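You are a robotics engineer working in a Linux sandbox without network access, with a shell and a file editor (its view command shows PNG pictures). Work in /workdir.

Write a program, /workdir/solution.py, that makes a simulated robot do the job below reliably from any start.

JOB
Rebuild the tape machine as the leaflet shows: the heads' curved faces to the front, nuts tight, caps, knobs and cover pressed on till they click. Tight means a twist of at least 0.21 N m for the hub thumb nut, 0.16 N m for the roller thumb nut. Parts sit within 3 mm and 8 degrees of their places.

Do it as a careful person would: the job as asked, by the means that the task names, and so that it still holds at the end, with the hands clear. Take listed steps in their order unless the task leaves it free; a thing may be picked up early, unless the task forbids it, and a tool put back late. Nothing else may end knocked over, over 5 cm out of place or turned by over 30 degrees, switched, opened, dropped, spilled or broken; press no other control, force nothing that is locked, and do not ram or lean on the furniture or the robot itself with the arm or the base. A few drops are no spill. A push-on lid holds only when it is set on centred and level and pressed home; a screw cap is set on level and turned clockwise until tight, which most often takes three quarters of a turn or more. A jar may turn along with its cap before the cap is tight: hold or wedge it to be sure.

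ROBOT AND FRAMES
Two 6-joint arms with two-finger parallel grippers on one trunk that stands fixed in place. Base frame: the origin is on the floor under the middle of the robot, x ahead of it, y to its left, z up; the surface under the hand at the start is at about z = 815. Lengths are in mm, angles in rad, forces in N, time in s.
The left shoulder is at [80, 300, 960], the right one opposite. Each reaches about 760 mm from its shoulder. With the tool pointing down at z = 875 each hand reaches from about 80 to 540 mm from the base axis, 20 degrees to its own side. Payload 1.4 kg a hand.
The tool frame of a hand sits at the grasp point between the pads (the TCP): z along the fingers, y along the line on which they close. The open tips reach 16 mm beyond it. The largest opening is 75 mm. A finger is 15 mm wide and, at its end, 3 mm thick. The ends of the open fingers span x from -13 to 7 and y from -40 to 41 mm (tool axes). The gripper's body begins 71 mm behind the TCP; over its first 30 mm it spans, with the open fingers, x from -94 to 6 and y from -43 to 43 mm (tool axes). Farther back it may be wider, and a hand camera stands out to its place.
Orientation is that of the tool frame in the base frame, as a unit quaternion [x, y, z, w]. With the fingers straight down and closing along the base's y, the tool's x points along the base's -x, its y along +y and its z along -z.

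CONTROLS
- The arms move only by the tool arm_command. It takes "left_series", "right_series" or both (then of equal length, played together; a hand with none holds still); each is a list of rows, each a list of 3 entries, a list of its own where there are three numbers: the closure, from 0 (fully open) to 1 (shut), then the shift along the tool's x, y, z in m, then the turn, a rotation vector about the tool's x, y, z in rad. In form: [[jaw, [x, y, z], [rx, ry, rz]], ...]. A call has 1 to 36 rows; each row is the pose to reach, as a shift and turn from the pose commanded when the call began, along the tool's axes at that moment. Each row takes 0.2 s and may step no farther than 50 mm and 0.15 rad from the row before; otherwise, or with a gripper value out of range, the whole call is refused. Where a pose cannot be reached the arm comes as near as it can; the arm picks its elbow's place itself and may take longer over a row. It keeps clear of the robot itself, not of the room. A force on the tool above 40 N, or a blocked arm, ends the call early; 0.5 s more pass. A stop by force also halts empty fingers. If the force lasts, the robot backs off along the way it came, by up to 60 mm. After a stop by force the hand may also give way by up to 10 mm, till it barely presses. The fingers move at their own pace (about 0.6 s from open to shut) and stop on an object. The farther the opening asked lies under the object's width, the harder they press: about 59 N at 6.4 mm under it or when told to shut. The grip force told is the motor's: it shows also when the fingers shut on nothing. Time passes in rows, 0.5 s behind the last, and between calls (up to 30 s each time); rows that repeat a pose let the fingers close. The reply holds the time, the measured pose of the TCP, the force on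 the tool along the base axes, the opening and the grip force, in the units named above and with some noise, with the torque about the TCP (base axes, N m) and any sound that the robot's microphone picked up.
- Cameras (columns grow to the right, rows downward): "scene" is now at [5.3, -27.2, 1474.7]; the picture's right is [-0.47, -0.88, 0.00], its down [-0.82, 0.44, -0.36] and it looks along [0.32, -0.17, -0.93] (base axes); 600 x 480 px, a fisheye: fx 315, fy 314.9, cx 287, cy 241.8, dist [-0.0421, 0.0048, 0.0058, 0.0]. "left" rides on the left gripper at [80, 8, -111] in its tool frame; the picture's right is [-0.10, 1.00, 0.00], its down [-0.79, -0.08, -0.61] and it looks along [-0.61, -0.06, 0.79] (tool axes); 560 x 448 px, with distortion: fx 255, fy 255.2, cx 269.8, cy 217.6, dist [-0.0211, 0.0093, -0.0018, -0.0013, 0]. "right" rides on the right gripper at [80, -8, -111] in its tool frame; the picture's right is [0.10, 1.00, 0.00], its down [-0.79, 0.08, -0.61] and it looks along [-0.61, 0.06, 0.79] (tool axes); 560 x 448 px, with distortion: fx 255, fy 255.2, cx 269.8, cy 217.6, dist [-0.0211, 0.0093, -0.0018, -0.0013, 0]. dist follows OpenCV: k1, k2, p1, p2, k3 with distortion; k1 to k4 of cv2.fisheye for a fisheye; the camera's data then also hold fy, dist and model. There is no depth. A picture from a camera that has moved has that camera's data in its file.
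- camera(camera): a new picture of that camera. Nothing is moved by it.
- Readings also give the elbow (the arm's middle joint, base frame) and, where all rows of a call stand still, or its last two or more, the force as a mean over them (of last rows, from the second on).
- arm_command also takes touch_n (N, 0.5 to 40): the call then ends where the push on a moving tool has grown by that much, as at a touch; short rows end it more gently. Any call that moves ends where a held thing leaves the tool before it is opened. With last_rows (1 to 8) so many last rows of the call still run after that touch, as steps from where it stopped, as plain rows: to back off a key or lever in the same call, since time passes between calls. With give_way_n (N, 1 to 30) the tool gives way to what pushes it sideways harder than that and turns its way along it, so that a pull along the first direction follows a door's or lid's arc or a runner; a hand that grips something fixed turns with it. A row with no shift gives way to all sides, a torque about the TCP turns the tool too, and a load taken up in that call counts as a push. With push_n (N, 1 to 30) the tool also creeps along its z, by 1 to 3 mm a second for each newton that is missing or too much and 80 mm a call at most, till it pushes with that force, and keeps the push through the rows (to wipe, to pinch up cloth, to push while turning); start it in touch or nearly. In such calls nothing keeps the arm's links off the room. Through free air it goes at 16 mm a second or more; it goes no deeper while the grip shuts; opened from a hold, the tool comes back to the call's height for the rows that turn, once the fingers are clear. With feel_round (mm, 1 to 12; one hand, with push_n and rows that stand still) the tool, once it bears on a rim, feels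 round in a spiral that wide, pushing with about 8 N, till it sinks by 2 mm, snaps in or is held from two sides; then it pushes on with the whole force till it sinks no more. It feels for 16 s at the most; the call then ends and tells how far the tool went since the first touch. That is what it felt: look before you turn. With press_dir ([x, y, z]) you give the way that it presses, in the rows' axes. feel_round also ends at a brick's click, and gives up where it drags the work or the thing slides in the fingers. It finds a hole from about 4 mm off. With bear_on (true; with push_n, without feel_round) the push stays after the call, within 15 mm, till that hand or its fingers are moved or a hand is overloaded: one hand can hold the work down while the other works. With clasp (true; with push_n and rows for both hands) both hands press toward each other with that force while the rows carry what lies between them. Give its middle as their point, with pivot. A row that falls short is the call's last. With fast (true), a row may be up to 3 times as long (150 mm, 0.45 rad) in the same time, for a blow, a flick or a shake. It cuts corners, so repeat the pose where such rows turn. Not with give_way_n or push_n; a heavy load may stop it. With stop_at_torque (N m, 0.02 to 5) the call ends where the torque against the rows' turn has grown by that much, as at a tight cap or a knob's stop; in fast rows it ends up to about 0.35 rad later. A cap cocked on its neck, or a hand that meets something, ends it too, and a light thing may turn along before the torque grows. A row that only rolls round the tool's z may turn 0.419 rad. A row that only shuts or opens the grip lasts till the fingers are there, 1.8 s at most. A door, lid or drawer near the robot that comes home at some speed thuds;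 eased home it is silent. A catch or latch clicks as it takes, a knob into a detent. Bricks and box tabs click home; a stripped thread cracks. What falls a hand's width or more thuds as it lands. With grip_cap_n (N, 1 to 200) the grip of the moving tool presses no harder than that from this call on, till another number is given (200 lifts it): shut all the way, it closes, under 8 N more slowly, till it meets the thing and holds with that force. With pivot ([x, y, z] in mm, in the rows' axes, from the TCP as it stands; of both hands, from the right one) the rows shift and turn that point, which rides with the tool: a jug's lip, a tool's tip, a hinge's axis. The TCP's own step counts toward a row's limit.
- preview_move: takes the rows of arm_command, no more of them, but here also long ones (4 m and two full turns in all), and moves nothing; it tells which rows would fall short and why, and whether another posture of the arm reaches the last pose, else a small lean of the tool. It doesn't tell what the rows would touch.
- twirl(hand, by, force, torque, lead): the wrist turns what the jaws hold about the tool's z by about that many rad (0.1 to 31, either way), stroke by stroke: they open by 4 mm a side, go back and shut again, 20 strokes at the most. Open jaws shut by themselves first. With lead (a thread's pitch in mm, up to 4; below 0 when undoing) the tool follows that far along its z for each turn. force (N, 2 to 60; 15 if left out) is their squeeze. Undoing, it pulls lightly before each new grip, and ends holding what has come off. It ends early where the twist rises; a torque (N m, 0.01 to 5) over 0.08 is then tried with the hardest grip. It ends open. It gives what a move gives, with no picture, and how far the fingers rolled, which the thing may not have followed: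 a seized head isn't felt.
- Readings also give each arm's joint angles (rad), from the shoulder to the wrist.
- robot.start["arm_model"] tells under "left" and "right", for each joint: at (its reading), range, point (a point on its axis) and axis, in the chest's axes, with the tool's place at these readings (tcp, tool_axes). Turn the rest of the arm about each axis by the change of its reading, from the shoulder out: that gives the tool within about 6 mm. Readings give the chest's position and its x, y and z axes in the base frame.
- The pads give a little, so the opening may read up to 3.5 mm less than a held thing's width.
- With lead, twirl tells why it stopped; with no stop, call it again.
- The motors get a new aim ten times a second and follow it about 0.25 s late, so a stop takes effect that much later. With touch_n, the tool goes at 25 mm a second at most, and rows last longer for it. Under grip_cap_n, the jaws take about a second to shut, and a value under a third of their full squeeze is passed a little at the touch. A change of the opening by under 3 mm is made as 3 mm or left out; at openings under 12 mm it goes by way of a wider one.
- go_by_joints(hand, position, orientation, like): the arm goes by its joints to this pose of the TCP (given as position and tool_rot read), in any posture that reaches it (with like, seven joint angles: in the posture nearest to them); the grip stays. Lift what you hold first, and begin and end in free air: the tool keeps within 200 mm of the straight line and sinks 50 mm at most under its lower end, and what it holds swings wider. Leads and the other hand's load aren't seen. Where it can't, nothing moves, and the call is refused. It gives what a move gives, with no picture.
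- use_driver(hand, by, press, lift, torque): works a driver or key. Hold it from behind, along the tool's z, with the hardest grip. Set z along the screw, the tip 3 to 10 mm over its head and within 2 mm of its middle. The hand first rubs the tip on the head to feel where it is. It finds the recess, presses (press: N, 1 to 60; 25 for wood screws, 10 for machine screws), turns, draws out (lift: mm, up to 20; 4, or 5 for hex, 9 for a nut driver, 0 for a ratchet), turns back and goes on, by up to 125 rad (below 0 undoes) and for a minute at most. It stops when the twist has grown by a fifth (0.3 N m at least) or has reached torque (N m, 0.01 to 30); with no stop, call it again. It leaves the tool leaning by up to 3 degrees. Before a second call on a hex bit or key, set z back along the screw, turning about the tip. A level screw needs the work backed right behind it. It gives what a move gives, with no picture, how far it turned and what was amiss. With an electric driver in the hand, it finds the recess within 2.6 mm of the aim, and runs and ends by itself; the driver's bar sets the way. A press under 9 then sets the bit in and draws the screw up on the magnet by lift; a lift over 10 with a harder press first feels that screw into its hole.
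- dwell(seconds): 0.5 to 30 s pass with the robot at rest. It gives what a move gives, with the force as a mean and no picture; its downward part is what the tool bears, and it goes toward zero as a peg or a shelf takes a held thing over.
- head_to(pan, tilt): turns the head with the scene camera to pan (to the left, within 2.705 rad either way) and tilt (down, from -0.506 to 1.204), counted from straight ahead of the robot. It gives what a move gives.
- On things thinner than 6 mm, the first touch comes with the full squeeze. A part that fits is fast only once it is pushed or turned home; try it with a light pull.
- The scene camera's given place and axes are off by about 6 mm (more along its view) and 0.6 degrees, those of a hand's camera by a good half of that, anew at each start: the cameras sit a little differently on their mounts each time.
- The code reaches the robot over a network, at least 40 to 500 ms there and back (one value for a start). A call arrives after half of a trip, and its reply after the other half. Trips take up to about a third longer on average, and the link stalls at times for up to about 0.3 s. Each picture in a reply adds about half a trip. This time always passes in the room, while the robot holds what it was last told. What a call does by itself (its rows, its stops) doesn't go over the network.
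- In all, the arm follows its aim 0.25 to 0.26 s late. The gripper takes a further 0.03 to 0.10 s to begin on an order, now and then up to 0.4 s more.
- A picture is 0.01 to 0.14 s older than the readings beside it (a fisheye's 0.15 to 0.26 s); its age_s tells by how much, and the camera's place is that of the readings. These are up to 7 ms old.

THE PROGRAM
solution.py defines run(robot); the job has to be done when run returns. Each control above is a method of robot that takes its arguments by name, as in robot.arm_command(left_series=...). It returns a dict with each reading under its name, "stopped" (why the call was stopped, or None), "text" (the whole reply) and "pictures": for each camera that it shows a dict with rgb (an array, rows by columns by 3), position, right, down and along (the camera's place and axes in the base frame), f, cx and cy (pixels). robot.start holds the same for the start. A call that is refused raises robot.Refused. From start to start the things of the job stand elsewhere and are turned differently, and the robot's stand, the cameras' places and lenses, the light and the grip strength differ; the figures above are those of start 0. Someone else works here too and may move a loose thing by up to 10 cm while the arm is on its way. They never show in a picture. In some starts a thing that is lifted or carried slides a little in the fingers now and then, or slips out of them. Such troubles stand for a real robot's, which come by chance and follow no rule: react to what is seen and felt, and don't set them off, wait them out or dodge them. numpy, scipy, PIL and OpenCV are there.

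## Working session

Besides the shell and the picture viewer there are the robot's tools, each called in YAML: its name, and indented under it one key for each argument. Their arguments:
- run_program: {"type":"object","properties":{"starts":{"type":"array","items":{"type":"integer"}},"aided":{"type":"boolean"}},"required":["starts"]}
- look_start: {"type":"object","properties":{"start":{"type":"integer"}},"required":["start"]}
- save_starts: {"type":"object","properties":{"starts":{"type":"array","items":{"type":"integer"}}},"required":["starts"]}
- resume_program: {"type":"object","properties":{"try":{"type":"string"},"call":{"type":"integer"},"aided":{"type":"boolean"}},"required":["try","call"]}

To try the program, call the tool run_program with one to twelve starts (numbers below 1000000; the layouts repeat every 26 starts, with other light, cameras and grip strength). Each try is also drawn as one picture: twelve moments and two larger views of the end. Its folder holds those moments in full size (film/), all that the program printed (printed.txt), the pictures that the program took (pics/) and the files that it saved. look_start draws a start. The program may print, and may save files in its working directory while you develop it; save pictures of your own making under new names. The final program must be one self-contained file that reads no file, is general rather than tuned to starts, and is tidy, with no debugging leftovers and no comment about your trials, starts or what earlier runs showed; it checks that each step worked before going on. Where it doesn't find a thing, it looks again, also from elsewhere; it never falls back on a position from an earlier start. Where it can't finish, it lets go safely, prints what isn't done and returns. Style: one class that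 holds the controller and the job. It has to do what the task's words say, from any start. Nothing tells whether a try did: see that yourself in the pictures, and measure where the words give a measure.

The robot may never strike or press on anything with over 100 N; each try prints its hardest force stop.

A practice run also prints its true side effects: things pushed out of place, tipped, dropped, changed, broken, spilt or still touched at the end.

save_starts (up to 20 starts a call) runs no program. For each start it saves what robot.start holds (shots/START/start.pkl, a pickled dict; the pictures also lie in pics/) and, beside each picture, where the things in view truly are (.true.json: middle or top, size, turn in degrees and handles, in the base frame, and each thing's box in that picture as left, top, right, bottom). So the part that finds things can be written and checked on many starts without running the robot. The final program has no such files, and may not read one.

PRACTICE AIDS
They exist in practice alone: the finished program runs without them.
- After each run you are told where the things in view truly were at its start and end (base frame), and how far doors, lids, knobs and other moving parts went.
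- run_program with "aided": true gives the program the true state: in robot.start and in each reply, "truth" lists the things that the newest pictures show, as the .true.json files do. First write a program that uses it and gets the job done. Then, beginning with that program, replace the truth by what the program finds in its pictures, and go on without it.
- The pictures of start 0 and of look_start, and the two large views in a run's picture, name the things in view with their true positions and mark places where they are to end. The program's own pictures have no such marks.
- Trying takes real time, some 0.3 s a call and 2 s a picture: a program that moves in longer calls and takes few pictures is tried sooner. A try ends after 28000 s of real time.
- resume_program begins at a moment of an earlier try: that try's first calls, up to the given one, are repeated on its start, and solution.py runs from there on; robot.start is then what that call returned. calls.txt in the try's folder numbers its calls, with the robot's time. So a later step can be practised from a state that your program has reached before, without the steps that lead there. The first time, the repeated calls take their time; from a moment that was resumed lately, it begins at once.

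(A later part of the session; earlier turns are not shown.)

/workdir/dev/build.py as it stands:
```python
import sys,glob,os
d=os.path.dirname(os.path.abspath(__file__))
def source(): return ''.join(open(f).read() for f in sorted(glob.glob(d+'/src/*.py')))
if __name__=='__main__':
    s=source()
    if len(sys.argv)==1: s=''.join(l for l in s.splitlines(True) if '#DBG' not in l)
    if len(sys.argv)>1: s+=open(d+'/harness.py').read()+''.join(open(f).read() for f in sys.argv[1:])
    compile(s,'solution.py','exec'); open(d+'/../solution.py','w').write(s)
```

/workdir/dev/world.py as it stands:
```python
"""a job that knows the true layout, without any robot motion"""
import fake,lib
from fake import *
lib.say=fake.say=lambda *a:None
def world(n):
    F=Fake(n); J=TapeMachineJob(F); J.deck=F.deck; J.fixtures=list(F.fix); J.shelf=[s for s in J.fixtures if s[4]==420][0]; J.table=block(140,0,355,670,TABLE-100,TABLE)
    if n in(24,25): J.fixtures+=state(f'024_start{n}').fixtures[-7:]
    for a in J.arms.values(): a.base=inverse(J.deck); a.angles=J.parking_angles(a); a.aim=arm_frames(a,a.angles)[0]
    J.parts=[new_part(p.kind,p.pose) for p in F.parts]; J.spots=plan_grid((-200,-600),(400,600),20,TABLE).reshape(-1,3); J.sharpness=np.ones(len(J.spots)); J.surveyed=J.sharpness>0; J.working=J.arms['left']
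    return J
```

run_program:
  starts: [54,80,79,83,87,88,89,99,102,103,81,90]
  aided: true

```text
start 54: the program ran to its end; ended at 2338 s after 815 calls; force stops 0; side effects: none; picture: runs/031_start54/film.png
truly, at the start (base frame, mm): reel table middle [512.0, -80.0, 747.0], turned 25.0 degrees; hub adaptor middle [409.0, 302.0, 753.0], turned 154.0 degrees; guide roller middle [184.0, 133.0, 750.0], turned 154.0 degrees; reel table middle [513.0, -222.0, 747.0], turned 64.0 degrees; hub adaptor middle [439.0, -400.0, 753.0], turned 98.0 degrees; guide roller middle [520.0, -556.0, 750.0], turned 4.0 degrees; erase head middle [206.0, 190.0, 751.0], turned -122.0 degrees; record head middle [261.0, 203.0, 751.0], turned -64.0 degrees; playback head middle [294.0, 93.0, 751.0], turned -122.0 degrees; capstan sleeve middle [169.0, 14.0, 752.0], turned -9.0 degrees; hub thumb nut middle [415.0, 149.0, 748.0], turned -79.0 degrees; roller cap middle [281.0, 298.0, 747.0], turned -102.0 degrees; level knob middle [193.0, 236.0, 750.0], turned 103.0 degrees; hub thumb nut middle [296.0, -446.0, 748.0], turned -86.0 degrees; roller cap middle [381.0, -536.0, 747.0], turned -86.0 degrees; level knob middle [375.0, -396.0, 750.0], turned -98.0 degrees
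truly, at the end (base frame, mm): reel table middle [380.0, -13.0, 822.0], turned 78.0 degrees; hub adaptor middle [380.0, -14.0, 842.0], turned 109.0 degrees; guide roller middle [281.0, 27.0, 825.0], turned -179.0 degrees; reel table middle [380.0, -243.0, 822.0], turned 72.0 degrees; hub adaptor middle [380.0, -243.0, 842.0], turned 127.0 degrees; guide roller middle [280.0, -283.0, 825.0], turned 41.0 degrees; capstan sleeve middle [169.0, 14.0, 752.0], turned -9.0 degrees; pinch roller middle [258.0, -222.0, 825.0], turned 70.0 degrees; hub thumb nut middle [380.0, -13.0, 863.0], turned -107.0 degrees; roller cap middle [280.0, 27.0, 843.0], turned -147.0 degrees; level knob middle [227.0, -3.0, 827.0], turned 103.0 degrees; hub thumb nut middle [380.0, -243.0, 863.0], turned -42.0 degrees; roller cap middle [280.0, -283.0, 843.0], turned -42.0 degrees; level knob middle [227.0, -58.0, 827.0], turned -21.0 degrees; head cover middle [285.0, -128.0, 832.0], turned 90.0 degrees; roller thumb nut middle [259.0, -222.0, 843.0], turned 154.0 degrees
FAILED capstan sleeve no capstan sleeve was found

start 80: the program ran to its end; ended at 2601 s after 858 calls; force stops 0; side effects: tm knob is still touched; picture: runs/031_start80/film.png
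truly, at the start (base frame, mm): reel table middle [512.0, -80.0, 747.0], turned 25.0 degrees; hub adaptor middle [409.0, 302.0, 753.0], turned 154.0 degrees; guide roller middle [184.0, 133.0, 750.0], turned 154.0 degrees; reel table middle [513.0, -222.0, 747.0], turned 64.0 degrees; hub adaptor middle [439.0, -400.0, 753.0], turned 98.0 degrees; guide roller middle [520.0, -556.0, 750.0], turned 4.0 degrees; erase head middle [206.0, 190.0, 751.0], turned -122.0 degrees; record head middle [261.0, 203.0, 751.0], turned -64.0 degrees; playback head middle [294.0, 93.0, 751.0], turned -122.0 degrees; capstan sleeve middle [169.0, 14.0, 752.0], turned -9.0 degrees; pinch roller middle [273.0, -637.0, 750.0], turned -13.0 degrees; hub thumb nut middle [415.0, 149.0, 748.0], turned -79.0 degrees; roller cap middle [281.0, 298.0, 747.0], turned -102.0 degrees; level knob middle [193.0, 236.0, 750.0], turned 103.0 degrees; hub thumb nut middle [296.0, -446.0, 748.0], turned -86.0 degrees; roller cap middle [381.0, -536.0, 747.0], turned -86.0 degrees
truly, at the end (base frame, mm): reel table middle [380.0, -13.0, 822.0], turned 63.0 degrees; hub adaptor middle [380.0, -13.0, 842.0], turned 109.0 degrees; guide roller middle [280.0, 27.0, 825.0], turned 169.0 degrees; reel table middle [380.0, -243.0, 822.0], turned 72.0 degrees; hub adaptor middle [380.0, -243.0, 842.0], turned 125.0 degrees; guide roller middle [280.0, -283.0, 825.0], turned 42.0 degrees; capstan sleeve middle [169.0, 14.0, 752.0], turned -9.0 degrees; pinch roller middle [259.0, -222.0, 825.0], turned 69.0 degrees; hub thumb nut middle [380.0, -13.0, 863.0], turned -107.0 degrees; roller cap middle [280.0, 27.0, 843.0], turned -156.0 degrees; level knob middle [193.0, 236.0, 750.0], turned 103.0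 degrees; hub thumb nut middle [380.0, -243.0, 863.0], turned -46.0 degrees; roller cap middle [280.0, -283.0, 843.0], turned -42.0 degrees; level knob middle [227.0, -58.0, 827.0], turned -22.0 degrees; head cover middle [285.0, -128.0, 832.0], turned 90.0 degrees; roller thumb nut middle [259.0, -222.0, 843.0], turned 131.0 degrees
FAILED capstan sleeve no capstan sleeve was found

start 79: the program ran to its end; ended at 1665 s after 639 calls; force stops 0; side effects: none; picture: runs/031_start79/film.png
truly, at the start (base frame, mm): reel table middle [314.0, 97.0, 747.0], turned 26.0 degrees; hub adaptor middle [698.0, 139.0, 753.0], turned -23.0 degrees; guide roller middle [342.0, -13.0, 750.0], turned -95.0 degrees; reel table middle [654.0, -186.0, 747.0], turned -106.0 degrees; hub adaptor middle [655.0, -320.0, 753.0], turned -74.0 degrees; erase head middle [414.0, 71.0, 751.0], turned -78.0 degrees; record head middle [300.0, -80.0, 751.0], turned -91.0 degrees; playback head middle [542.0, -44.0, 751.0], turned -84.0 degrees; capstan sleeve middle [533.0, 237.0, 752.0], turned 85.0 degrees; pinch roller middle [429.0, -526.0, 750.0], turned -41.0 degrees; hub thumb nut middle [418.0, -56.0, 748.0], turned -118.0 degrees; roller cap middle [521.0, 141.0, 747.0], turned -51.0 degrees; level knob middle [448.0, 167.0, 750.0], turned -7.0 degrees; roller cap middle [540.0, -747.0, 747.0], turned 154.0 degrees; level knob middle [346.0, -655.0, 750.0], turned 81.0 degrees; head cover middle [349.0, -566.0, 757.0], turned -68.0 degrees
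truly, at the end (base frame, mm): reel table middle [530.0, -163.0, 822.0], turned -12.0 degrees; hub adaptor middle [530.0, -163.0, 842.0], turned -69.0 degrees; guide roller middle [430.0, -123.0, 825.0], turned -117.0 degrees; reel table middle [530.0, -393.0, 822.0], turned -170.0 degrees; hub adaptor middle [530.0, -393.0, 842.0], turned -83.0 degrees; guide roller middle [429.0, -433.0, 825.0], turned -18.0 degrees; erase head middle [433.0, -244.0, 831.0], turned -90.0 degrees; pinch roller middle [408.0, -372.0, 825.0], turned -128.0 degrees; hub thumb nut middle [530.0, -163.0, 863.0], turned -99.0 degrees; roller cap middle [430.0, -123.0, 843.0], turned -81.0 degrees; level knob middle [377.0, -153.0, 827.0], turned -37.0 degrees; hub thumb nut middle [530.0, -393.0, 863.0], turned -67.0 degrees; roller cap middle [430.0, -433.0, 843.0], turned -179.0 degrees; level knob middle [377.0, -208.0, 827.0], turned 156.0 degrees; head cover middle [435.0, -278.0, 832.0], turned -90.0 degrees; roller thumb nut middle [409.0, -372.0, 843.0], turned -43.0 degrees
truly, parts that move: tape machine deck record key slides from 0 (shut) to 2 (open) mm: -0 at the start, -0 to -0 on the way, -0 at the end; tape machine deck play key slides from 0 (shut) to 2 (open) mm: -0 at the start, -0 to -0 on the way, -0 at the end; tape machine deck rewind key slides from 0 (shut) to 2 (open) mm: -0 at the start, -0 to -0 on the way, -0 at the end; tape machine deck stop key slides from 0 (shut) to 2 (open) mm: -0 at the start, -0 to -0 on the way, -0 at the end

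start 83: the program ran to its end; ended at 1555 s after 552 calls; force stops 0; side effects: none; picture: runs/031_start83/film.png
truly, at the start (base frame, mm): reel table middle [568.0, 401.0, 747.0], turned -30.0 degrees; hub adaptor middle [268.0, 631.0, 753.0], turned 153.0 degrees; guide roller middle [471.0, 645.0, 750.0], turned -2.0 degrees; reel table middle [548.0, -230.0, 747.0], turned 47.0 degrees; hub adaptor middle [270.0, 50.0, 753.0], turned 11.0 degrees; erase head middle [358.0, 484.0, 751.0], turned -103.0 degrees; record head middle [246.0, 303.0, 751.0], turned -150.0 degrees; playback head middle [308.0, 390.0, 751.0], turned -105.0 degrees; capstan sleeve middle [290.0, 560.0, 752.0], turned -124.0 degrees; pinch roller middle [446.0, -302.0, 750.0], turned 168.0 degrees; level knob middle [422.0, 544.0, 750.0], turned -30.0 degrees; hub thumb nut middle [515.0, -105.0, 748.0], turned -83.0 degrees; roller cap middle [445.0, -228.0, 747.0], turned 136.0 degrees; level knob middle [370.0, -246.0, 750.0], turned -73.0 degrees; head cover middle [267.0, -148.0, 757.0], turned 41.0 degrees; roller thumb nut middle [369.0, -176.0, 748.0], turned -120.0 degrees
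truly, at the end (base frame, mm): reel table middle [480.0, 287.0, 822.0], turned -68.0 degrees; hub adaptor middle [480.0, 287.0, 842.0], turned 93.0 degrees; guide roller middle [380.0, 327.0, 825.0], turned -39.0 degrees; reel table middle [480.0, 57.0, 822.0], turned 85.0 degrees; hub adaptor middle [480.0, 57.0, 842.0], turned 34.0 degrees; guide roller middle [380.0, 17.0, 825.0], turned -114.0 degrees; capstan sleeve middle [397.0, 84.0, 827.0], turned 171.0 degrees; pinch roller middle [359.0, 78.0, 825.0], turned -140.0 degrees; hub thumb nut middle [480.0, 287.0, 863.0], turned 61.0 degrees; roller cap middle [380.0, 327.0, 843.0], turned -109.0 degrees; level knob middle [327.0, 297.0, 827.0], turned -68.0 degrees; hub thumb nut middle [480.0, 57.0, 863.0], turned -62.0 degrees; roller cap middle [380.0, 17.0, 843.0], turned 165.0 degrees; level knob middle [327.0, 242.0, 827.0], turned -28.0 degrees; head cover middle [385.0, 172.0, 832.0], turned -90.0 degrees; roller thumb nut middle [359.0, 78.0, 843.0], turned -90.0 degrees

start 87: the program ran to its end; ended at 2291 s after 816 calls; force stops 0; side effects: none; picture: runs/031_start87/film.png
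truly, at the start (base frame, mm): reel table middle [492.0, 503.0, 747.0], turned -26.0 degrees; hub adaptor middle [635.0, 248.0, 753.0], turned 143.0 degrees; hub adaptor middle [419.0, -561.0, 753.0], turned 176.0 degrees; guide roller middle [729.0, -244.0, 750.0], turned 28.0 degrees; erase head middle [533.0, 321.0, 751.0], turned 77.0 degrees; record head middle [379.0, 218.0, 751.0], turned -71.0 degrees; playback head middle [446.0, 206.0, 751.0], turned -69.0 degrees; capstan sleeve middle [367.0, 136.0, 752.0], turned -43.0 degrees; pinch roller middle [581.0, -488.0, 750.0], turned -163.0 degrees; hub thumb nut middle [433.0, 273.0, 748.0], turned 122.0 degrees; roller cap middle [633.0, 372.0, 747.0], turned -165.0 degrees; level knob middle [385.0, 363.0, 750.0], turned -148.0 degrees; hub thumb nut middle [471.0, -271.0, 748.0], turned 29.0 degrees; roller cap middle [539.0, -350.0, 747.0], turned 90.0 degrees; level knob middle [461.0, -408.0, 750.0], turned -70.0 degrees; head cover middle [397.0, -384.0, 757.0], turned -90.0 degrees
truly, at the end (base frame, mm): reel table middle [580.0, 87.0, 822.0], turned -70.0 degrees; hub adaptor middle [580.0, 87.0, 842.0], turned 128.0 degrees; guide roller middle [480.0, 127.0, 825.0], turned -131.0 degrees; reel table middle [580.0, -143.0, 822.0], turned 74.0 degrees; hub adaptor middle [580.0, -143.0, 842.0], turned -132.0 degrees; guide roller middle [480.0, -183.0, 825.0], turned 13.0 degrees; capstan sleeve middle [497.0, -116.0, 827.0], turned -28.0 degrees; pinch roller middle [459.0, -122.0, 825.0], turned -126.0 degrees; hub thumb nut middle [580.0, 87.0, 863.0], turned 100.0 degrees; roller cap middle [480.0, 127.0, 843.0], turned 167.0 degrees; level knob middle [427.0, 97.0, 827.0], turned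 174.0 degrees; hub thumb nut middle [580.0, -143.0, 863.0], turned -27.0 degrees; roller cap middle [480.0, -183.0, 843.0], turned 113.0 degrees; level knob middle [427.0, 42.0, 827.0], turned -10.0 degrees; head cover middle [485.0, -28.0, 832.0], turned 90.0 degrees; roller thumb nut middle [459.0, -122.0, 843.0], turned 9.0 degrees

start 88: the program ran to its end; ended at 1347 s after 531 calls; force stops 0; side effects: none; picture: runs/031_start88/film.png
truly, at the start (base frame, mm): reel table middle [476.0, 362.0, 747.0], turned 176.0 degrees; hub adaptor middle [502.0, 479.0, 753.0], turned 61.0 degrees; guide roller middle [320.0, 586.0, 750.0], turned -69.0 degrees; reel table middle [516.0, -295.0, 747.0], turned 92.0 degrees; hub adaptor middle [486.0, -182.0, 753.0], turned -170.0 degrees; guide roller middle [230.0, 61.0, 750.0], turned -57.0 degrees; erase head middle [300.0, 423.0, 751.0], turned -89.0 degrees; record head middle [231.0, 379.0, 751.0], turned -96.0 degrees; playback head middle [284.0, 353.0, 751.0], turned -56.0 degrees; capstan sleeve middle [374.0, 300.0, 752.0], turned -120.0 degrees; pinch roller middle [324.0, -402.0, 750.0], turned 70.0 degrees; hub thumb nut middle [331.0, 291.0, 748.0], turned -93.0 degrees; roller cap middle [413.0, 492.0, 747.0], turned 66.0 degrees; level knob middle [235.0, 459.0, 750.0], turned 169.0 degrees; hub thumb nut middle [370.0, -154.0, 748.0], turned -104.0 degrees; roller cap middle [476.0, -354.0, 747.0], turned -87.0 degrees
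truly, at the end (base frame, mm): reel table middle [430.0, 187.0, 822.0], turned 169.0 degrees; hub adaptor middle [430.0, 186.0, 842.0], turned 23.0 degrees; guide roller middle [330.0, 227.0, 825.0], turned -137.0 degrees; reel table middle [430.0, -43.0, 822.0], turned 130.0 degrees; hub adaptor middle [430.0, -43.0, 842.0], turned -95.0 degrees; guide roller middle [330.0, -83.0, 825.0], turned -15.0 degrees; capstan sleeve middle [347.0, -16.0, 827.0], turned 147.0 degrees; pinch roller middle [309.0, -22.0, 825.0], turned 129.0 degrees; hub thumb nut middle [430.0, 187.0, 863.0], turned 85.0 degrees; roller cap middle [330.0, 227.0, 843.0], turned 21.0 degrees; level knob middle [277.0, 197.0, 827.0], turned 85.0 degrees; hub thumb nut middle [430.0, -43.0, 863.0], turned 76.0 degrees; roller cap middle [330.0, -83.0, 843.0], turned -41.0 degrees; level knob middle [277.0, 142.0, 827.0], turned 51.0 degrees; head cover middle [335.0, 72.0, 832.0], turned -90.0 degrees; roller thumb nut middle [309.0, -22.0, 843.0], turned 10.0 degrees

start 89: the program ran to its end; ended at 1427 s after 559 calls; force stops 0; side effects: none; picture: runs/031_start89/film.png
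truly, at the start (base frame, mm): reel table middle [609.0, 82.0, 747.0], turned -127.0 degrees; hub adaptor middle [507.0, 495.0, 753.0], turned 86.0 degrees; guide roller middle [615.0, 236.0, 750.0], turned 136.0 degrees; reel table middle [565.0, -336.0, 747.0], turned -137.0 degrees; hub adaptor middle [525.0, -466.0, 753.0], turned 99.0 degrees; guide roller middle [394.0, -468.0, 750.0], turned 0.0 degrees; erase head middle [305.0, 238.0, 751.0], turned -79.0 degrees; record head middle [394.0, 335.0, 751.0], turned -41.0 degrees; playback head middle [238.0, 250.0, 751.0], turned -89.0 degrees; capstan sleeve middle [329.0, 380.0, 752.0], turned 131.0 degrees; hub thumb nut middle [360.0, 253.0, 748.0], turned -102.0 degrees; roller cap middle [517.0, 382.0, 747.0], turned -116.0 degrees; level knob middle [349.0, 302.0, 750.0], turned -85.0 degrees; hub thumb nut middle [420.0, -243.0, 748.0], turned -75.0 degrees; roller cap middle [377.0, -383.0, 747.0], turned 165.0 degrees; level knob middle [424.0, -311.0, 750.0], turned 104.0 degrees
truly, at the end (base frame, mm): reel table middle [480.0, 137.0, 822.0], turned -163.0 degrees; hub adaptor middle [480.0, 137.0, 842.0], turned 41.0 degrees; guide roller middle [380.0, 177.0, 825.0], turned 120.0 degrees; reel table middle [480.0, -93.0, 822.0], turned -108.0 degrees; hub adaptor middle [480.0, -93.0, 842.0], turned 144.0 degrees; guide roller middle [380.0, -133.0, 825.0], turned 52.0 degrees; capstan sleeve middle [397.0, -66.0, 827.0], turned 99.0 degrees; pinch roller middle [359.0, -72.0, 825.0], turned -175.0 degrees; hub thumb nut middle [480.0, 137.0, 863.0], turned -100.0 degrees; roller cap middle [380.0, 177.0, 843.0], turned -146.0 degrees; level knob middle [327.0, 147.0, 827.0], turned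 -114.0 degrees; hub thumb nut middle [480.0, -93.0, 863.0], turned -62.0 degrees; roller cap middle [380.0, -133.0, 843.0], turned -157.0 degrees; level knob middle [327.0, 92.0, 827.0], turned 157.0 degrees; head cover middle [385.0, 22.0, 832.0], turned 90.0 degrees; roller thumb nut middle [359.0, -72.0, 843.0], turned 16.0 degrees

start 99: the program ran to its end; ended at 1516 s after 515 calls; force stops 0; side effects: none; picture: runs/031_start99/film.png
truly, at the start (base frame, mm): reel table middle [504.0, 239.0, 747.0], turned 118.0 degrees; hub adaptor middle [287.0, 164.0, 753.0], turned 31.0 degrees; guide roller middle [480.0, 12.0, 750.0], turned -44.0 degrees; reel table middle [606.0, -545.0, 747.0], turned 113.0 degrees; guide roller middle [309.0, -602.0, 750.0], turned -58.0 degrees; erase head middle [306.0, 90.0, 751.0], turned 155.0 degrees; record head middle [422.0, 106.0, 751.0], turned -106.0 degrees; playback head middle [323.0, -5.0, 751.0], turned -88.0 degrees; capstan sleeve middle [294.0, -195.0, 752.0], turned 80.0 degrees; pinch roller middle [389.0, -479.0, 750.0], turned -113.0 degrees; roller cap middle [420.0, 235.0, 747.0], turned -72.0 degrees; level knob middle [389.0, 180.0, 750.0], turned -107.0 degrees; hub thumb nut middle [519.0, -477.0, 748.0], turned -109.0 degrees; roller cap middle [346.0, -689.0, 747.0], turned -118.0 degrees; level knob middle [277.0, -661.0, 750.0], turned 98.0 degrees; head cover middle [279.0, -496.0, 757.0], turned -109.0 degrees
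truly, at the end (base frame, mm): reel table middle [480.0, -113.0, 822.0], turned 89.0 degrees; hub adaptor middle [480.0, -113.0, 842.0], turned -7.0 degrees; guide roller middle [380.0, -73.0, 825.0], turned -7.0 degrees; reel table middle [480.0, -343.0, 822.0], turned 134.0 degrees; hub adaptor middle [480.0, -343.0, 842.0], turned -108.0 degrees; guide roller middle [380.0, -383.0, 825.0], turned -20.0 degrees; erase head middle [382.0, -194.0, 831.0], turned -90.0 degrees; pinch roller middle [359.0, -322.0, 825.0], turned -69.0 degrees; hub thumb nut middle [480.0, -113.0, 863.0], turned 100.0 degrees; roller cap middle [380.0, -73.0, 843.0], turned -109.0 degrees; level knob middle [327.0, -103.0, 827.0], turned -144.0 degrees; hub thumb nut middle [480.0, -343.0, 863.0], turned -72.0 degrees; roller cap middle [380.0, -383.0, 843.0], turned -73.0 degrees; level knob middle [327.0, -158.0, 827.0], turned -165.0 degrees; head cover middle [385.0, -228.0, 832.0], turned 90.0 degrees; roller thumb nut middle [359.0, -322.0, 843.0], turned -79.0 degrees

start 102: the program ran to its end; ended at 1279 s after 504 calls; force stops 0; side effects: none; picture: runs/031_start102/film.png
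truly, at the start (base frame, mm): reel table middle [621.0, 23.0, 747.0], turned 164.0 degrees; hub adaptor middle [425.0, 277.0, 753.0], turned 155.0 degrees; guide roller middle [293.0, 245.0, 750.0], turned 168.0 degrees; reel table middle [536.0, -670.0, 747.0], turned -130.0 degrees; hub adaptor middle [280.0, -679.0, 753.0], turned -105.0 degrees; guide roller middle [586.0, -476.0, 750.0], turned 72.0 degrees; erase head middle [397.0, 74.0, 751.0], turned -91.0 degrees; record head middle [248.0, 35.0, 751.0], turned -59.0 degrees; playback head middle [340.0, -7.0, 751.0], turned -99.0 degrees; capstan sleeve middle [526.0, 183.0, 752.0], turned 96.0 degrees; pinch roller middle [559.0, -577.0, 750.0], turned 47.0 degrees; hub thumb nut middle [538.0, 4.0, 748.0], turned -106.0 degrees; roller cap middle [323.0, 139.0, 747.0], turned -51.0 degrees; level knob middle [489.0, 113.0, 750.0], turned -114.0 degrees; hub thumb nut middle [525.0, -500.0, 748.0], turned -68.0 degrees; roller cap middle [428.0, -622.0, 747.0], turned 73.0 degrees
truly, at the end (base frame, mm): reel table middle [480.0, -112.0, 822.0], turned 149.0 degrees; hub adaptor middle [480.0, -113.0, 842.0], turned 112.0 degrees; guide roller middle [380.0, -73.0, 825.0], turned 143.0 degrees; reel table middle [480.0, -343.0, 822.0], turned -93.0 degrees; hub adaptor middle [480.0, -343.0, 842.0], turned -47.0 degrees; guide roller middle [381.0, -383.0, 825.0], turned 63.0 degrees; erase head middle [382.0, -194.0, 831.0], turned -90.0 degrees; pinch roller middle [359.0, -322.0, 825.0], turned 78.0 degrees; hub thumb nut middle [480.0, -113.0, 863.0], turned -88.0 degrees; roller cap middle [380.0, -73.0, 843.0], turned -73.0 degrees; level knob middle [327.0, -103.0, 827.0], turned -153.0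 degrees; hub thumb nut middle [480.0, -343.0, 863.0], turned -55.0 degrees; roller cap middle [380.0, -383.0, 843.0], turned 80.0 degrees; level knob middle [327.0, -158.0, 827.0], turned 103.0 degrees; head cover middle [385.0, -228.0, 832.0], turned 90.0 degrees; roller thumb nut middle [359.0, -322.0, 843.0], turned -57.0 degrees

start 103: the program ran to its end; ended at 1738 s after 634 calls; force stops 1, the hardest at 40 N; side effects: none; picture: runs/031_start103/film.png
truly, at the start (base frame, mm): reel table middle [528.0, 603.0, 747.0], turned 18.0 degrees; hub adaptor middle [548.0, 348.0, 753.0], turned 19.0 degrees; guide roller middle [427.0, 414.0, 750.0], turned -126.0 degrees; reel table middle [544.0, -129.0, 747.0], turned -85.0 degrees; hub adaptor middle [601.0, -337.0, 753.0], turned 65.0 degrees; guide roller middle [380.0, -370.0, 750.0], turned -46.0 degrees; erase head middle [356.0, 489.0, 751.0], turned -57.0 degrees; record head middle [245.0, 438.0, 751.0], turned 150.0 degrees; playback head middle [415.0, 338.0, 751.0], turned -76.0 degrees; pinch roller middle [233.0, 137.0, 750.0], turned -156.0 degrees; hub thumb nut middle [366.0, 375.0, 748.0], turned -107.0 degrees; roller cap middle [487.0, 485.0, 747.0], turned -92.0 degrees; level knob middle [425.0, 551.0, 750.0], turned -76.0 degrees; hub thumb nut middle [410.0, -179.0, 748.0], turned -105.0 degrees; roller cap middle [490.0, -263.0, 747.0], turned -49.0 degrees; level knob middle [349.0, -228.0, 750.0], turned -135.0 degrees
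truly, at the end (base frame, mm): reel table middle [430.0, 237.0, 822.0], turned -26.0 degrees; hub adaptor middle [430.0, 237.0, 842.0], turned 4.0 degrees; guide roller middle [330.0, 277.0, 825.0], turned -149.0 degrees; reel table middle [430.0, 7.0, 822.0], turned -55.0 degrees; hub adaptor middle [430.0, 7.0, 842.0], turned 110.0 degrees; guide roller middle [330.0, -33.0, 825.0], turned 6.0 degrees; capstan sleeve middle [347.0, 34.0, 827.0], turned 8.0 degrees; pinch roller middle [309.0, 28.0, 825.0], turned -55.0 degrees; hub thumb nut middle [430.0, 237.0, 863.0], turned -163.0 degrees; roller cap middle [330.0, 277.0, 843.0], turned -138.0 degrees; level knob middle [277.0, 247.0, 827.0], turned -121.0 degrees; hub thumb nut middle [430.0, 7.0, 863.0], turned -93.0 degrees; roller cap middle [330.0, -33.0, 843.0], turned -12.0 degrees; level knob middle [277.0, 192.0, 827.0], turned -83.0 degrees; head cover middle [335.0, 122.0, 832.0], turned -90.0 degrees; roller thumb nut middle [309.0, 28.0, 843.0], turned -82.0 degrees

start 81: the program ran to its end; ended at 1359 s after 491 calls; force stops 0; side effects: none; picture: runs/031_start81/film.png
truly, at the start (base frame, mm): reel table middle [501.0, 514.0, 747.0], turned 3.0 degrees; hub adaptor middle [662.0, 263.0, 753.0], turned 119.0 degrees; guide roller middle [618.0, 490.0, 750.0], turned -142.0 degrees; reel table middle [703.0, -210.0, 747.0], turned -161.0 degrees; hub adaptor middle [455.0, -236.0, 753.0], turned -22.0 degrees; guide roller middle [381.0, -121.0, 750.0], turned 100.0 degrees; erase head middle [358.0, 209.0, 751.0], turned -57.0 degrees; record head middle [378.0, 150.0, 751.0], turned 162.0 degrees; playback head middle [420.0, 251.0, 751.0], turned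 -92.0 degrees; capstan sleeve middle [553.0, 390.0, 752.0], turned -72.0 degrees; pinch roller middle [378.0, -17.0, 750.0], turned 10.0 degrees; hub thumb nut middle [497.0, 326.0, 748.0], turned -59.0 degrees; roller cap middle [553.0, 303.0, 747.0], turned 7.0 degrees; level knob middle [457.0, 391.0, 750.0], turned -93.0 degrees; hub thumb nut middle [629.0, -269.0, 748.0], turned -65.0 degrees; roller cap middle [619.0, -451.0, 747.0], turned -90.0 degrees
truly, at the end (base frame, mm): reel table middle [581.0, 137.0, 822.0], turned -42.0 degrees; hub adaptor middle [580.0, 137.0, 842.0], turned 119.0 degrees; guide roller middle [480.0, 177.0, 825.0], turned 173.0 degrees; reel table middle [580.0, -93.0, 822.0], turned 177.0 degrees; hub adaptor middle [580.0, -93.0, 842.0], turned -15.0 degrees; guide roller middle [480.0, -133.0, 825.0], turned 123.0 degrees; capstan sleeve middle [497.0, -66.0, 827.0], turned -101.0 degrees; pinch roller middle [459.0, -72.0, 825.0], turned -28.0 degrees; hub thumb nut middle [580.0, 137.0, 863.0], turned -110.0 degrees; roller cap middle [480.0, 177.0, 843.0], turned -15.0 degrees; level knob middle [427.0, 147.0, 827.0], turned -124.0 degrees; hub thumb nut middle [580.0, -93.0, 863.0], turned -66.0 degrees; roller cap middle [480.0, -133.0, 843.0], turned -52.0 degrees; level knob middle [427.0, 92.0, 827.0], turned -29.0 degrees; head cover middle [485.0, 22.0, 832.0], turned -90.0 degrees; roller thumb nut middle [459.0, -72.0, 843.0], turned -46.0 degrees

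start 90: the program ran to its end; ended at 1375 s after 507 calls; force stops 0; side effects: none; picture: runs/031_start90/film.png
truly, at the start (base frame, mm): reel table middle [493.0, 375.0, 747.0], turned 57.0 degrees; hub adaptor middle [649.0, 175.0, 753.0], turned -111.0 degrees; guide roller middle [629.0, -32.0, 750.0], turned -158.0 degrees; reel table middle [621.0, -342.0, 747.0], turned 124.0 degrees; hub adaptor middle [280.0, -529.0, 753.0], turned -133.0 degrees; guide roller middle [638.0, -131.0, 750.0], turned 64.0 degrees; erase head middle [355.0, 247.0, 751.0], turned -8.0 degrees; record head middle [294.0, 196.0, 751.0], turned -146.0 degrees; playback head middle [391.0, 181.0, 751.0], turned -129.0 degrees; capstan sleeve middle [497.0, 175.0, 752.0], turned -121.0 degrees; pinch roller middle [263.0, -261.0, 750.0], turned 117.0 degrees; hub thumb nut middle [566.0, 143.0, 748.0], turned -102.0 degrees; roller cap middle [355.0, 334.0, 747.0], turned -33.0 degrees; level knob middle [488.0, 256.0, 750.0], turned -88.0 degrees; roller cap middle [385.0, -479.0, 747.0], turned -136.0 degrees; level knob middle [428.0, -360.0, 750.0], turned -75.0 degrees
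truly, at the end (base frame, mm): reel table middle [481.0, 37.0, 822.0], turned 12.0 degrees; hub adaptor middle [480.0, 37.0, 842.0], turned -134.0 degrees; guide roller middle [380.0, 77.0, 825.0], turned 180.0 degrees; reel table middle [480.0, -193.0, 822.0], turned 147.0 degrees; hub adaptor middle [480.0, -193.0, 842.0], turned -64.0 degrees; guide roller middle [380.0, -233.0, 825.0], turned 113.0 degrees; erase head middle [383.0, -44.0, 831.0], turned -90.0 degrees; pinch roller middle [359.0, -172.0, 825.0], turned 109.0 degrees; hub thumb nut middle [480.0, 37.0, 863.0], turned 16.0 degrees; roller cap middle [380.0, 77.0, 843.0], turned -78.0 degrees; level knob middle [327.0, 47.0, 827.0], turned -124.0 degrees; hub thumb nut middle [480.0, -193.0, 863.0], turned -31.0 degrees; roller cap middle [380.0, -233.0, 843.0], turned -99.0 degrees; level knob middle [327.0, -8.0, 827.0], turned -15.0 degrees; head cover middle [385.0, -78.0, 832.0], turned 90.0 degrees; roller thumb nut middle [359.0, -172.0, 843.0], turned -35.0 degrees
```

```bash
cd /workdir/dev; for s in 54 80 79 83 87 88 89 99 102 103 81 90; do echo "--- $s"; grep -E "TROUBLE|FAILED|READY|Traceback" ../runs/031_start$s/out.txt | cut -c1-170 | head -12; done
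```

```text
--- 54
  TROUBLE 496.0 no capstan sleeve was found
READY 500.1 2 MISS capstan sleeve[-155  142]
FAILED capstan sleeve no capstan sleeve was found
  TROUBLE 1603.7 no capstan sleeve was found
--- 80
  TROUBLE 505.4 no capstan sleeve was found
READY 510.0 2 MISS guide roller[-140  261]; MISS capstan sleeve[-155  142]
FAILED capstan sleeve no capstan sleeve was found
  TROUBLE 1677.8 no capstan sleeve was found
--- 79
READY 261.9 1 MISS reel table[180  92]; off pinch roller 24; MISS hub thumb nut[ 142 -209]; off head cover 15; EXTRA hub thumb nut[ 113 -275]; EXTRA reel table[181 225]
  TROUBLE 860.5 the roller cap is not seen on its post
--- 83
READY 301.6 5 MISS head cover[-157 -320]; MISS guide roller[140   6]; EXTRA head cover[ 39 300]; EXTRA guide roller[ 158 -230]
--- 87
READY 465.6 9 off head cover 24; MISS roller cap[109 400]; MISS reel table[167 -43]; MISS guide roller[149  33]; EXTRA roller cap[ 81 328]; EXTRA reel table[ 160 -277]; E
--- 88
READY 282.5 10 MISS guide roller[-144  -11]; MISS head cover[-160 -326]; EXTRA guide roller[-143 -283]; EXTRA head cover[-101 -400]
--- 89
READY 293.4 11 MISS reel table[185  60]; off guide roller 16; MISS pinch roller[175 -56]; MISS head cover[-113 -297]; EXTRA head cover[ -79 -300]; EXTRA pinch roller[ 178
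--- 99
READY 195.9 21 MISS capstan sleeve[-130   33]; EXTRA capstan sleeve[-118  259]
  TROUBLE 342.3 the playback head does not sit well in the fingers
--- 102
READY 89.0 24 off guide roller 14
  TROUBLE 134.2 the record head does not sit well in the fingers
--- 103
READY 335.4 25 MISS capstan sleeve[-181  142]; MISS pinch roller[-141   15]; MISS head cover[-137 -333]; EXTRA head cover[-80 338]; EXTRA pinch roller[-142 -256]; EXTRA c
  TROUBLE 390.7 stopped in row 8 (left hand): the force on the tool passed its limit at 40 N (the readings are from after the stop); the commanded pose is now the measure
  TROUBLE 668.3 the capstan sleeve did not go onto its post
--- 81
READY 93.8 3 
--- 90
READY 98.6 12 EXTRA head cover[-142 -252]
  TROUBLE 296.4 the pinch roller did not go onto its post
```

```bash
cd /workdir/dev; grep -nE "^==|search|READY|FAILED|panel|examine" ../runs/031_start54/out.txt | cut -c1-150 | awk '/search/{n++; if(n%8!=1) next} {print}' | head -50
```

```text
1:  search ['capstan sleeve', 'guide roller'] 0 4987
9:  search ['capstan sleeve'] 8 1072
17:  search ['capstan sleeve'] 16 1433
25:  search ['capstan sleeve'] 24 995
33:  search ['capstan sleeve'] 32 1389
42:READY 500.1 2 MISS capstan sleeve[-155  142]
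43:== erase head  500.1 153 [-118.  318.] True ('left', np.float64(1.4), np.float64(1.9), 'pitch', np.float64(-0.1), '')
56:== record head  530.3 167 [-63. 330.] True ('left', np.float64(0.1), np.float64(0.1), 'pitch', np.float64(0.2), '')
73:== playback head  569.1 184 [-27. 222.] False ('left', np.float64(1.7), np.float64(2.2), 'pitch', np.float64(-0.2), '')
81:== playback head  609.4 194 [-90. 159.] True ('right', np.float64(0.3), np.float64(0.5), 'pitch', np.float64(0.2), '')
108:== pinch roller  676.2 223 [ -52. -507.] True ('right', np.float64(0.2), np.float64(1.0), 'pitch', np.float64(0.0), '')
122:  search ['capstan sleeve'] 0 1629
130:  search ['capstan sleeve'] 8 976
138:  search ['capstan sleeve'] 16 1974
146:  search ['capstan sleeve'] 24 1050
154:  search ['capstan sleeve'] 32 1092
162:FAILED capstan sleeve no capstan sleeve was found
163:== roller thumb nut  1068.3 364 [ -82. -258.] True ('right', np.float64(0.0), np.float64(0.0), 'pitch', np.float64(0.0), '')
196:  search ['capstan sleeve'] 0 3324
204:  search ['capstan sleeve'] 8 908
212:  search ['capstan sleeve'] 16 1452
220:  search ['capstan sleeve'] 24 892
228:  search ['capstan sleeve'] 32 1120
237:== head cover  1607.0 537 [-139. -351.] True ('right', np.float64(0.0), np.float64(0.1), 'pitch', np.float64(0.0), '')
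257:== guide roller  1657.0 561 [ 194. -426.] True ('right', np.float64(0.3), np.float64(1.2), 'pitch', np.float64(0.2), '')
271:== guide roller  1688.4 575 [-140.  262.] True ('left', np.float64(0.7), np.float64(1.9), 'pitch', np.float64(-0.5), '')
293:== roller cap  1742.5 598 [-40. 425.] True ('left', np.float64(0.2), np.float64(1.5), 'pitch', np.float64(-0.1), '')
308:== roller cap  1773.0 614 [  56. -406.] True ('right', np.float64(0.2), np.float64(0.2), 'pitch', np.float64(0.0), '')
322:== reel table  1806.4 630 [188. -94.] True ('right', np.float64(0.2), np.float64(1.1), 'pitch', np.float64(0.2), '')
337:== reel table  1838.1 645 [188.  47.] True ('right', np.float64(0.3), np.float64(1.1), 'pitch', np.float64(0.1), '')
354:== hub adaptor  1874.4 662 [ 82. 427.] True ('left', np.float64(0.0), np.float64(0.0), 'pitch', np.float64(0.1), '')
373:== hub adaptor  1921.8 682 [ 109. -277.] True ('right', np.float64(0.0), np.float64(0.0), 'pitch', np.float64(0.0), '')
387:== hub thumb nut  1955.7 697 [ -28. -318.] True ('right', np.float64(0.0), np.float64(0.0), 'pitch', np.float64(0.0), '')
421:== hub thumb nut  2105.3 738 [ 90. 280.] True ('left', np.float64(0.0), np.float64(0.0), 'pitch', np.float64(0.1), '')
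455:== level knob  2264.2 781 [-130.  364.] True ('left', np.float64(0.3), np.float64(0.5), 'pitch', np.float64(-0.3), '')
469:== level knob  2294.8 796 [  50. -268.] True ('right', np.float64(0.2), np.float64(0.2), 'pitch', np.float64(0.0), '')
```

```bash
cd /workdir/dev; cat lib.py | head -90; cat t94.py | head -40
```

```text
"""offline: the program's code, plus replay of logged runs"""
import build,pickle,glob,json,os
def say(*a): pass
exec(compile(build.source(),'src','exec'))
np.set_printoptions(precision=2,suppress=True,linewidth=200)
def save(n,rgb): cv2.imwrite(n,np.ascontiguousarray(np.clip(rgb,0,255).astype(np.uint8)[...,::-1]))
def load(run):
    d=f'/workdir/runs/{run}'; L=pickle.load(open(d+'/log.pkl','rb'))
    fs=sorted((f for f in glob.glob(d+'/pics/*.png') if not os.path.basename(f).startswith('000_')),key=lambda f:int(os.path.basename(f).split('_')[0])); i=0
    for n,k,r in L[1:]:
        for c,p in r['pictures'].items():
            p['file']=fs[i]; assert fs[i].endswith(c+'.png'); i+=1
    return L
def rgb(p): return cv2.imread(p['file'])[...,::-1]
class Refused(Exception): pass
class Replay:
    Refused=Refused
    def __init__(s,run): s.L=load(run); s.start=s.L[0][2]; s.i=0; s.t=0; s.log=[]
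    def __getattr__(s,n):
        def f(**k):
            s.i+=1
            if s.i>=len(s.L): raise EOFError
            m,kk,r=s.L[s.i]
            if m!=n: raise EOFError(f'diverged at {s.i}: {m} vs {n}')
            s.t=r.get('time',s.t); s.last=r
            return {**r,'pictures':{c:{**p,'rgb':rgb(p)} for c,p in r['pictures'].items()}}
        return f
def grid(ims,cols):
    H=max(i.shape[0] for i in ims);W=max(i.shape[1] for i in ims)
    M=np.zeros((-(-len(ims)//cols)*H,cols*W,3),np.uint8)
    for k,i in enumerate(ims): M[k//cols*H:k//cols*H+i.shape[0],k%cols*W:k%cols*W+i.shape[1]]=np.clip(i,0,255)
    return M
def cached(n):
    C=pickle.load(open(f'/workdir/dev/cache/{n}.pkl','rb'))
    C['views']=[Record(**{**w,'image':w['image'].astype(np.float32),'hidden':w['hidden'].astype(np.uint8)}) for w in C['views']]
    C['arms']={h:Record(**a) for h,a in C['arms'].items()}
    return Record(**C)
def crop(v,p,half_mm,size=200,rot=None):
    """crop round a 3D point"""
    c=project(v,np.array([p],float))[0]; dist=np.linalg.norm(v.pose[:3,3]-p); s=half_mm/dist*v.focal[0]/(size/2)
    if rot is None: rot=not v.fisheye
    g=(np.arange(size)-size/2+.5)*s*(-1 if rot else 1)
    m=np.stack(np.broadcast_arrays(c[0]+g[None],c[1]+g[:,None]),-1).astype(np.float32)
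    im=cv2.remap(v.image,m[...,0],m[...,1],cv2.INTER_CUBIC)
    return im,(lambda q:(project(v,q)-c)/s*(-1 if rot else 1)+size/2-.5)
def run_views(run):
    L=load(run); V={}
    for i,w in pickle.load(open(f'/workdir/runs/{run}/views.pkl','rb')).items():
        v=Record(**w); p,=L[i][2]['pictures'].values(); v.image=rgb(p).astype(np.float32); v.truth=L[i][2].get('truth'); v.arm=None
        v.hidden=outlines(v,[carried(v.tool,b) for b in gripper_bodies(v.opening)],3) if v.hand else np.zeros(v.image.shape[:2],np.uint8); V[i]=v
    return V
def overlay(v,kind,F,half=None,size=200,label='',more=()):
    im,f=crop(v,F[:3,3]+kind.height/2*UP,half or kind.radius*1.3+8,size); im=np.ascontiguousarray(np.clip(im,0,255).astype(np.uint8))
    for G,col in ((F,(255,0,255)),*((G,(0,255,0)) for G in more)):
        for p in f(carried(G,part_edges(kind,(inverse(G)@v.pose)[:3,3])[:,:3])): cv2.circle(im,(int(round(p[0])),int(round(p[1]))),0,col,1)
    cv2.putText(im,str(label),(2,11),0,.38,(255,255,0),1); return im
def state(run,tag='ready'):
    d=pickle.load(open(f'/workdir/runs/{run}/state_{tag}.pkl','rb')); J=TapeMachineJob.__new__(TapeMachineJob); vars(J).update(d)
    J.parts=[Record(**{'suspect':False,'handled':False,**p,'votes':{},'kind':KINDS[p['kind']]}) for p in J.parts]; J.shelf=[s for s in J.fixtures if s[4]==420][0]; J.lost=set(); J.surveyed=J.sharpness>0.25
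    J.arms={h:Record(**{**a,'last_view':Record(**a['last_view'],image=np.zeros((448,560,3)),hidden=np.zeros((448,560),np.uint8))}) for h,a in J.arms.items()}; J.working=J.arms['left']; return J
def job_at(run,v,tag='ready'):
    J=state(run,tag); J.parts=[]
    for n,F,s in v.parts:
        p=new_part(KINDS[n],F); p.seated=s; p.sharpness=0.4; J.parts.append(p)
    J.blockers=lambda view:[s for s in J.fixtures if s[7]>TABLE]+[s for p in J.parts if not J.sought(p) for s in part_solids(p.kind,p.pose)]
    for p in J.parts:
        if p.seated: p.seat=p.pose
    return J
def label(k): return k.name+('' if k is k.upright else str(k.attitude[2,:3].round().astype(int)).replace(' ',''))
from world import *
import time
for J in (world(2),state('027_start2')):
    p=[p for p in J.parts if p.kind.name=='capstan sleeve'][0]; print(p.pose[:3,3],J.shelf[0]+163)
    J.parts=[q for q in J.parts if q is p or q.kind is COVER or np.linalg.norm((q.pose-p.pose)[:3,3])>130]
    for f in (2,3,5):
        p.failures=f; t=time.time(); b=J.best_push(p)
        print(f,b and (b.arm.hand,pitch_of(b.hold).round(2),b.way,b.length,round(b.score),b.gap.round(1),b.frame[:3].round(2).tolist(),(b.frame@b.hold)[:3,2:].round(2).tolist()),round(time.time()-t))
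```

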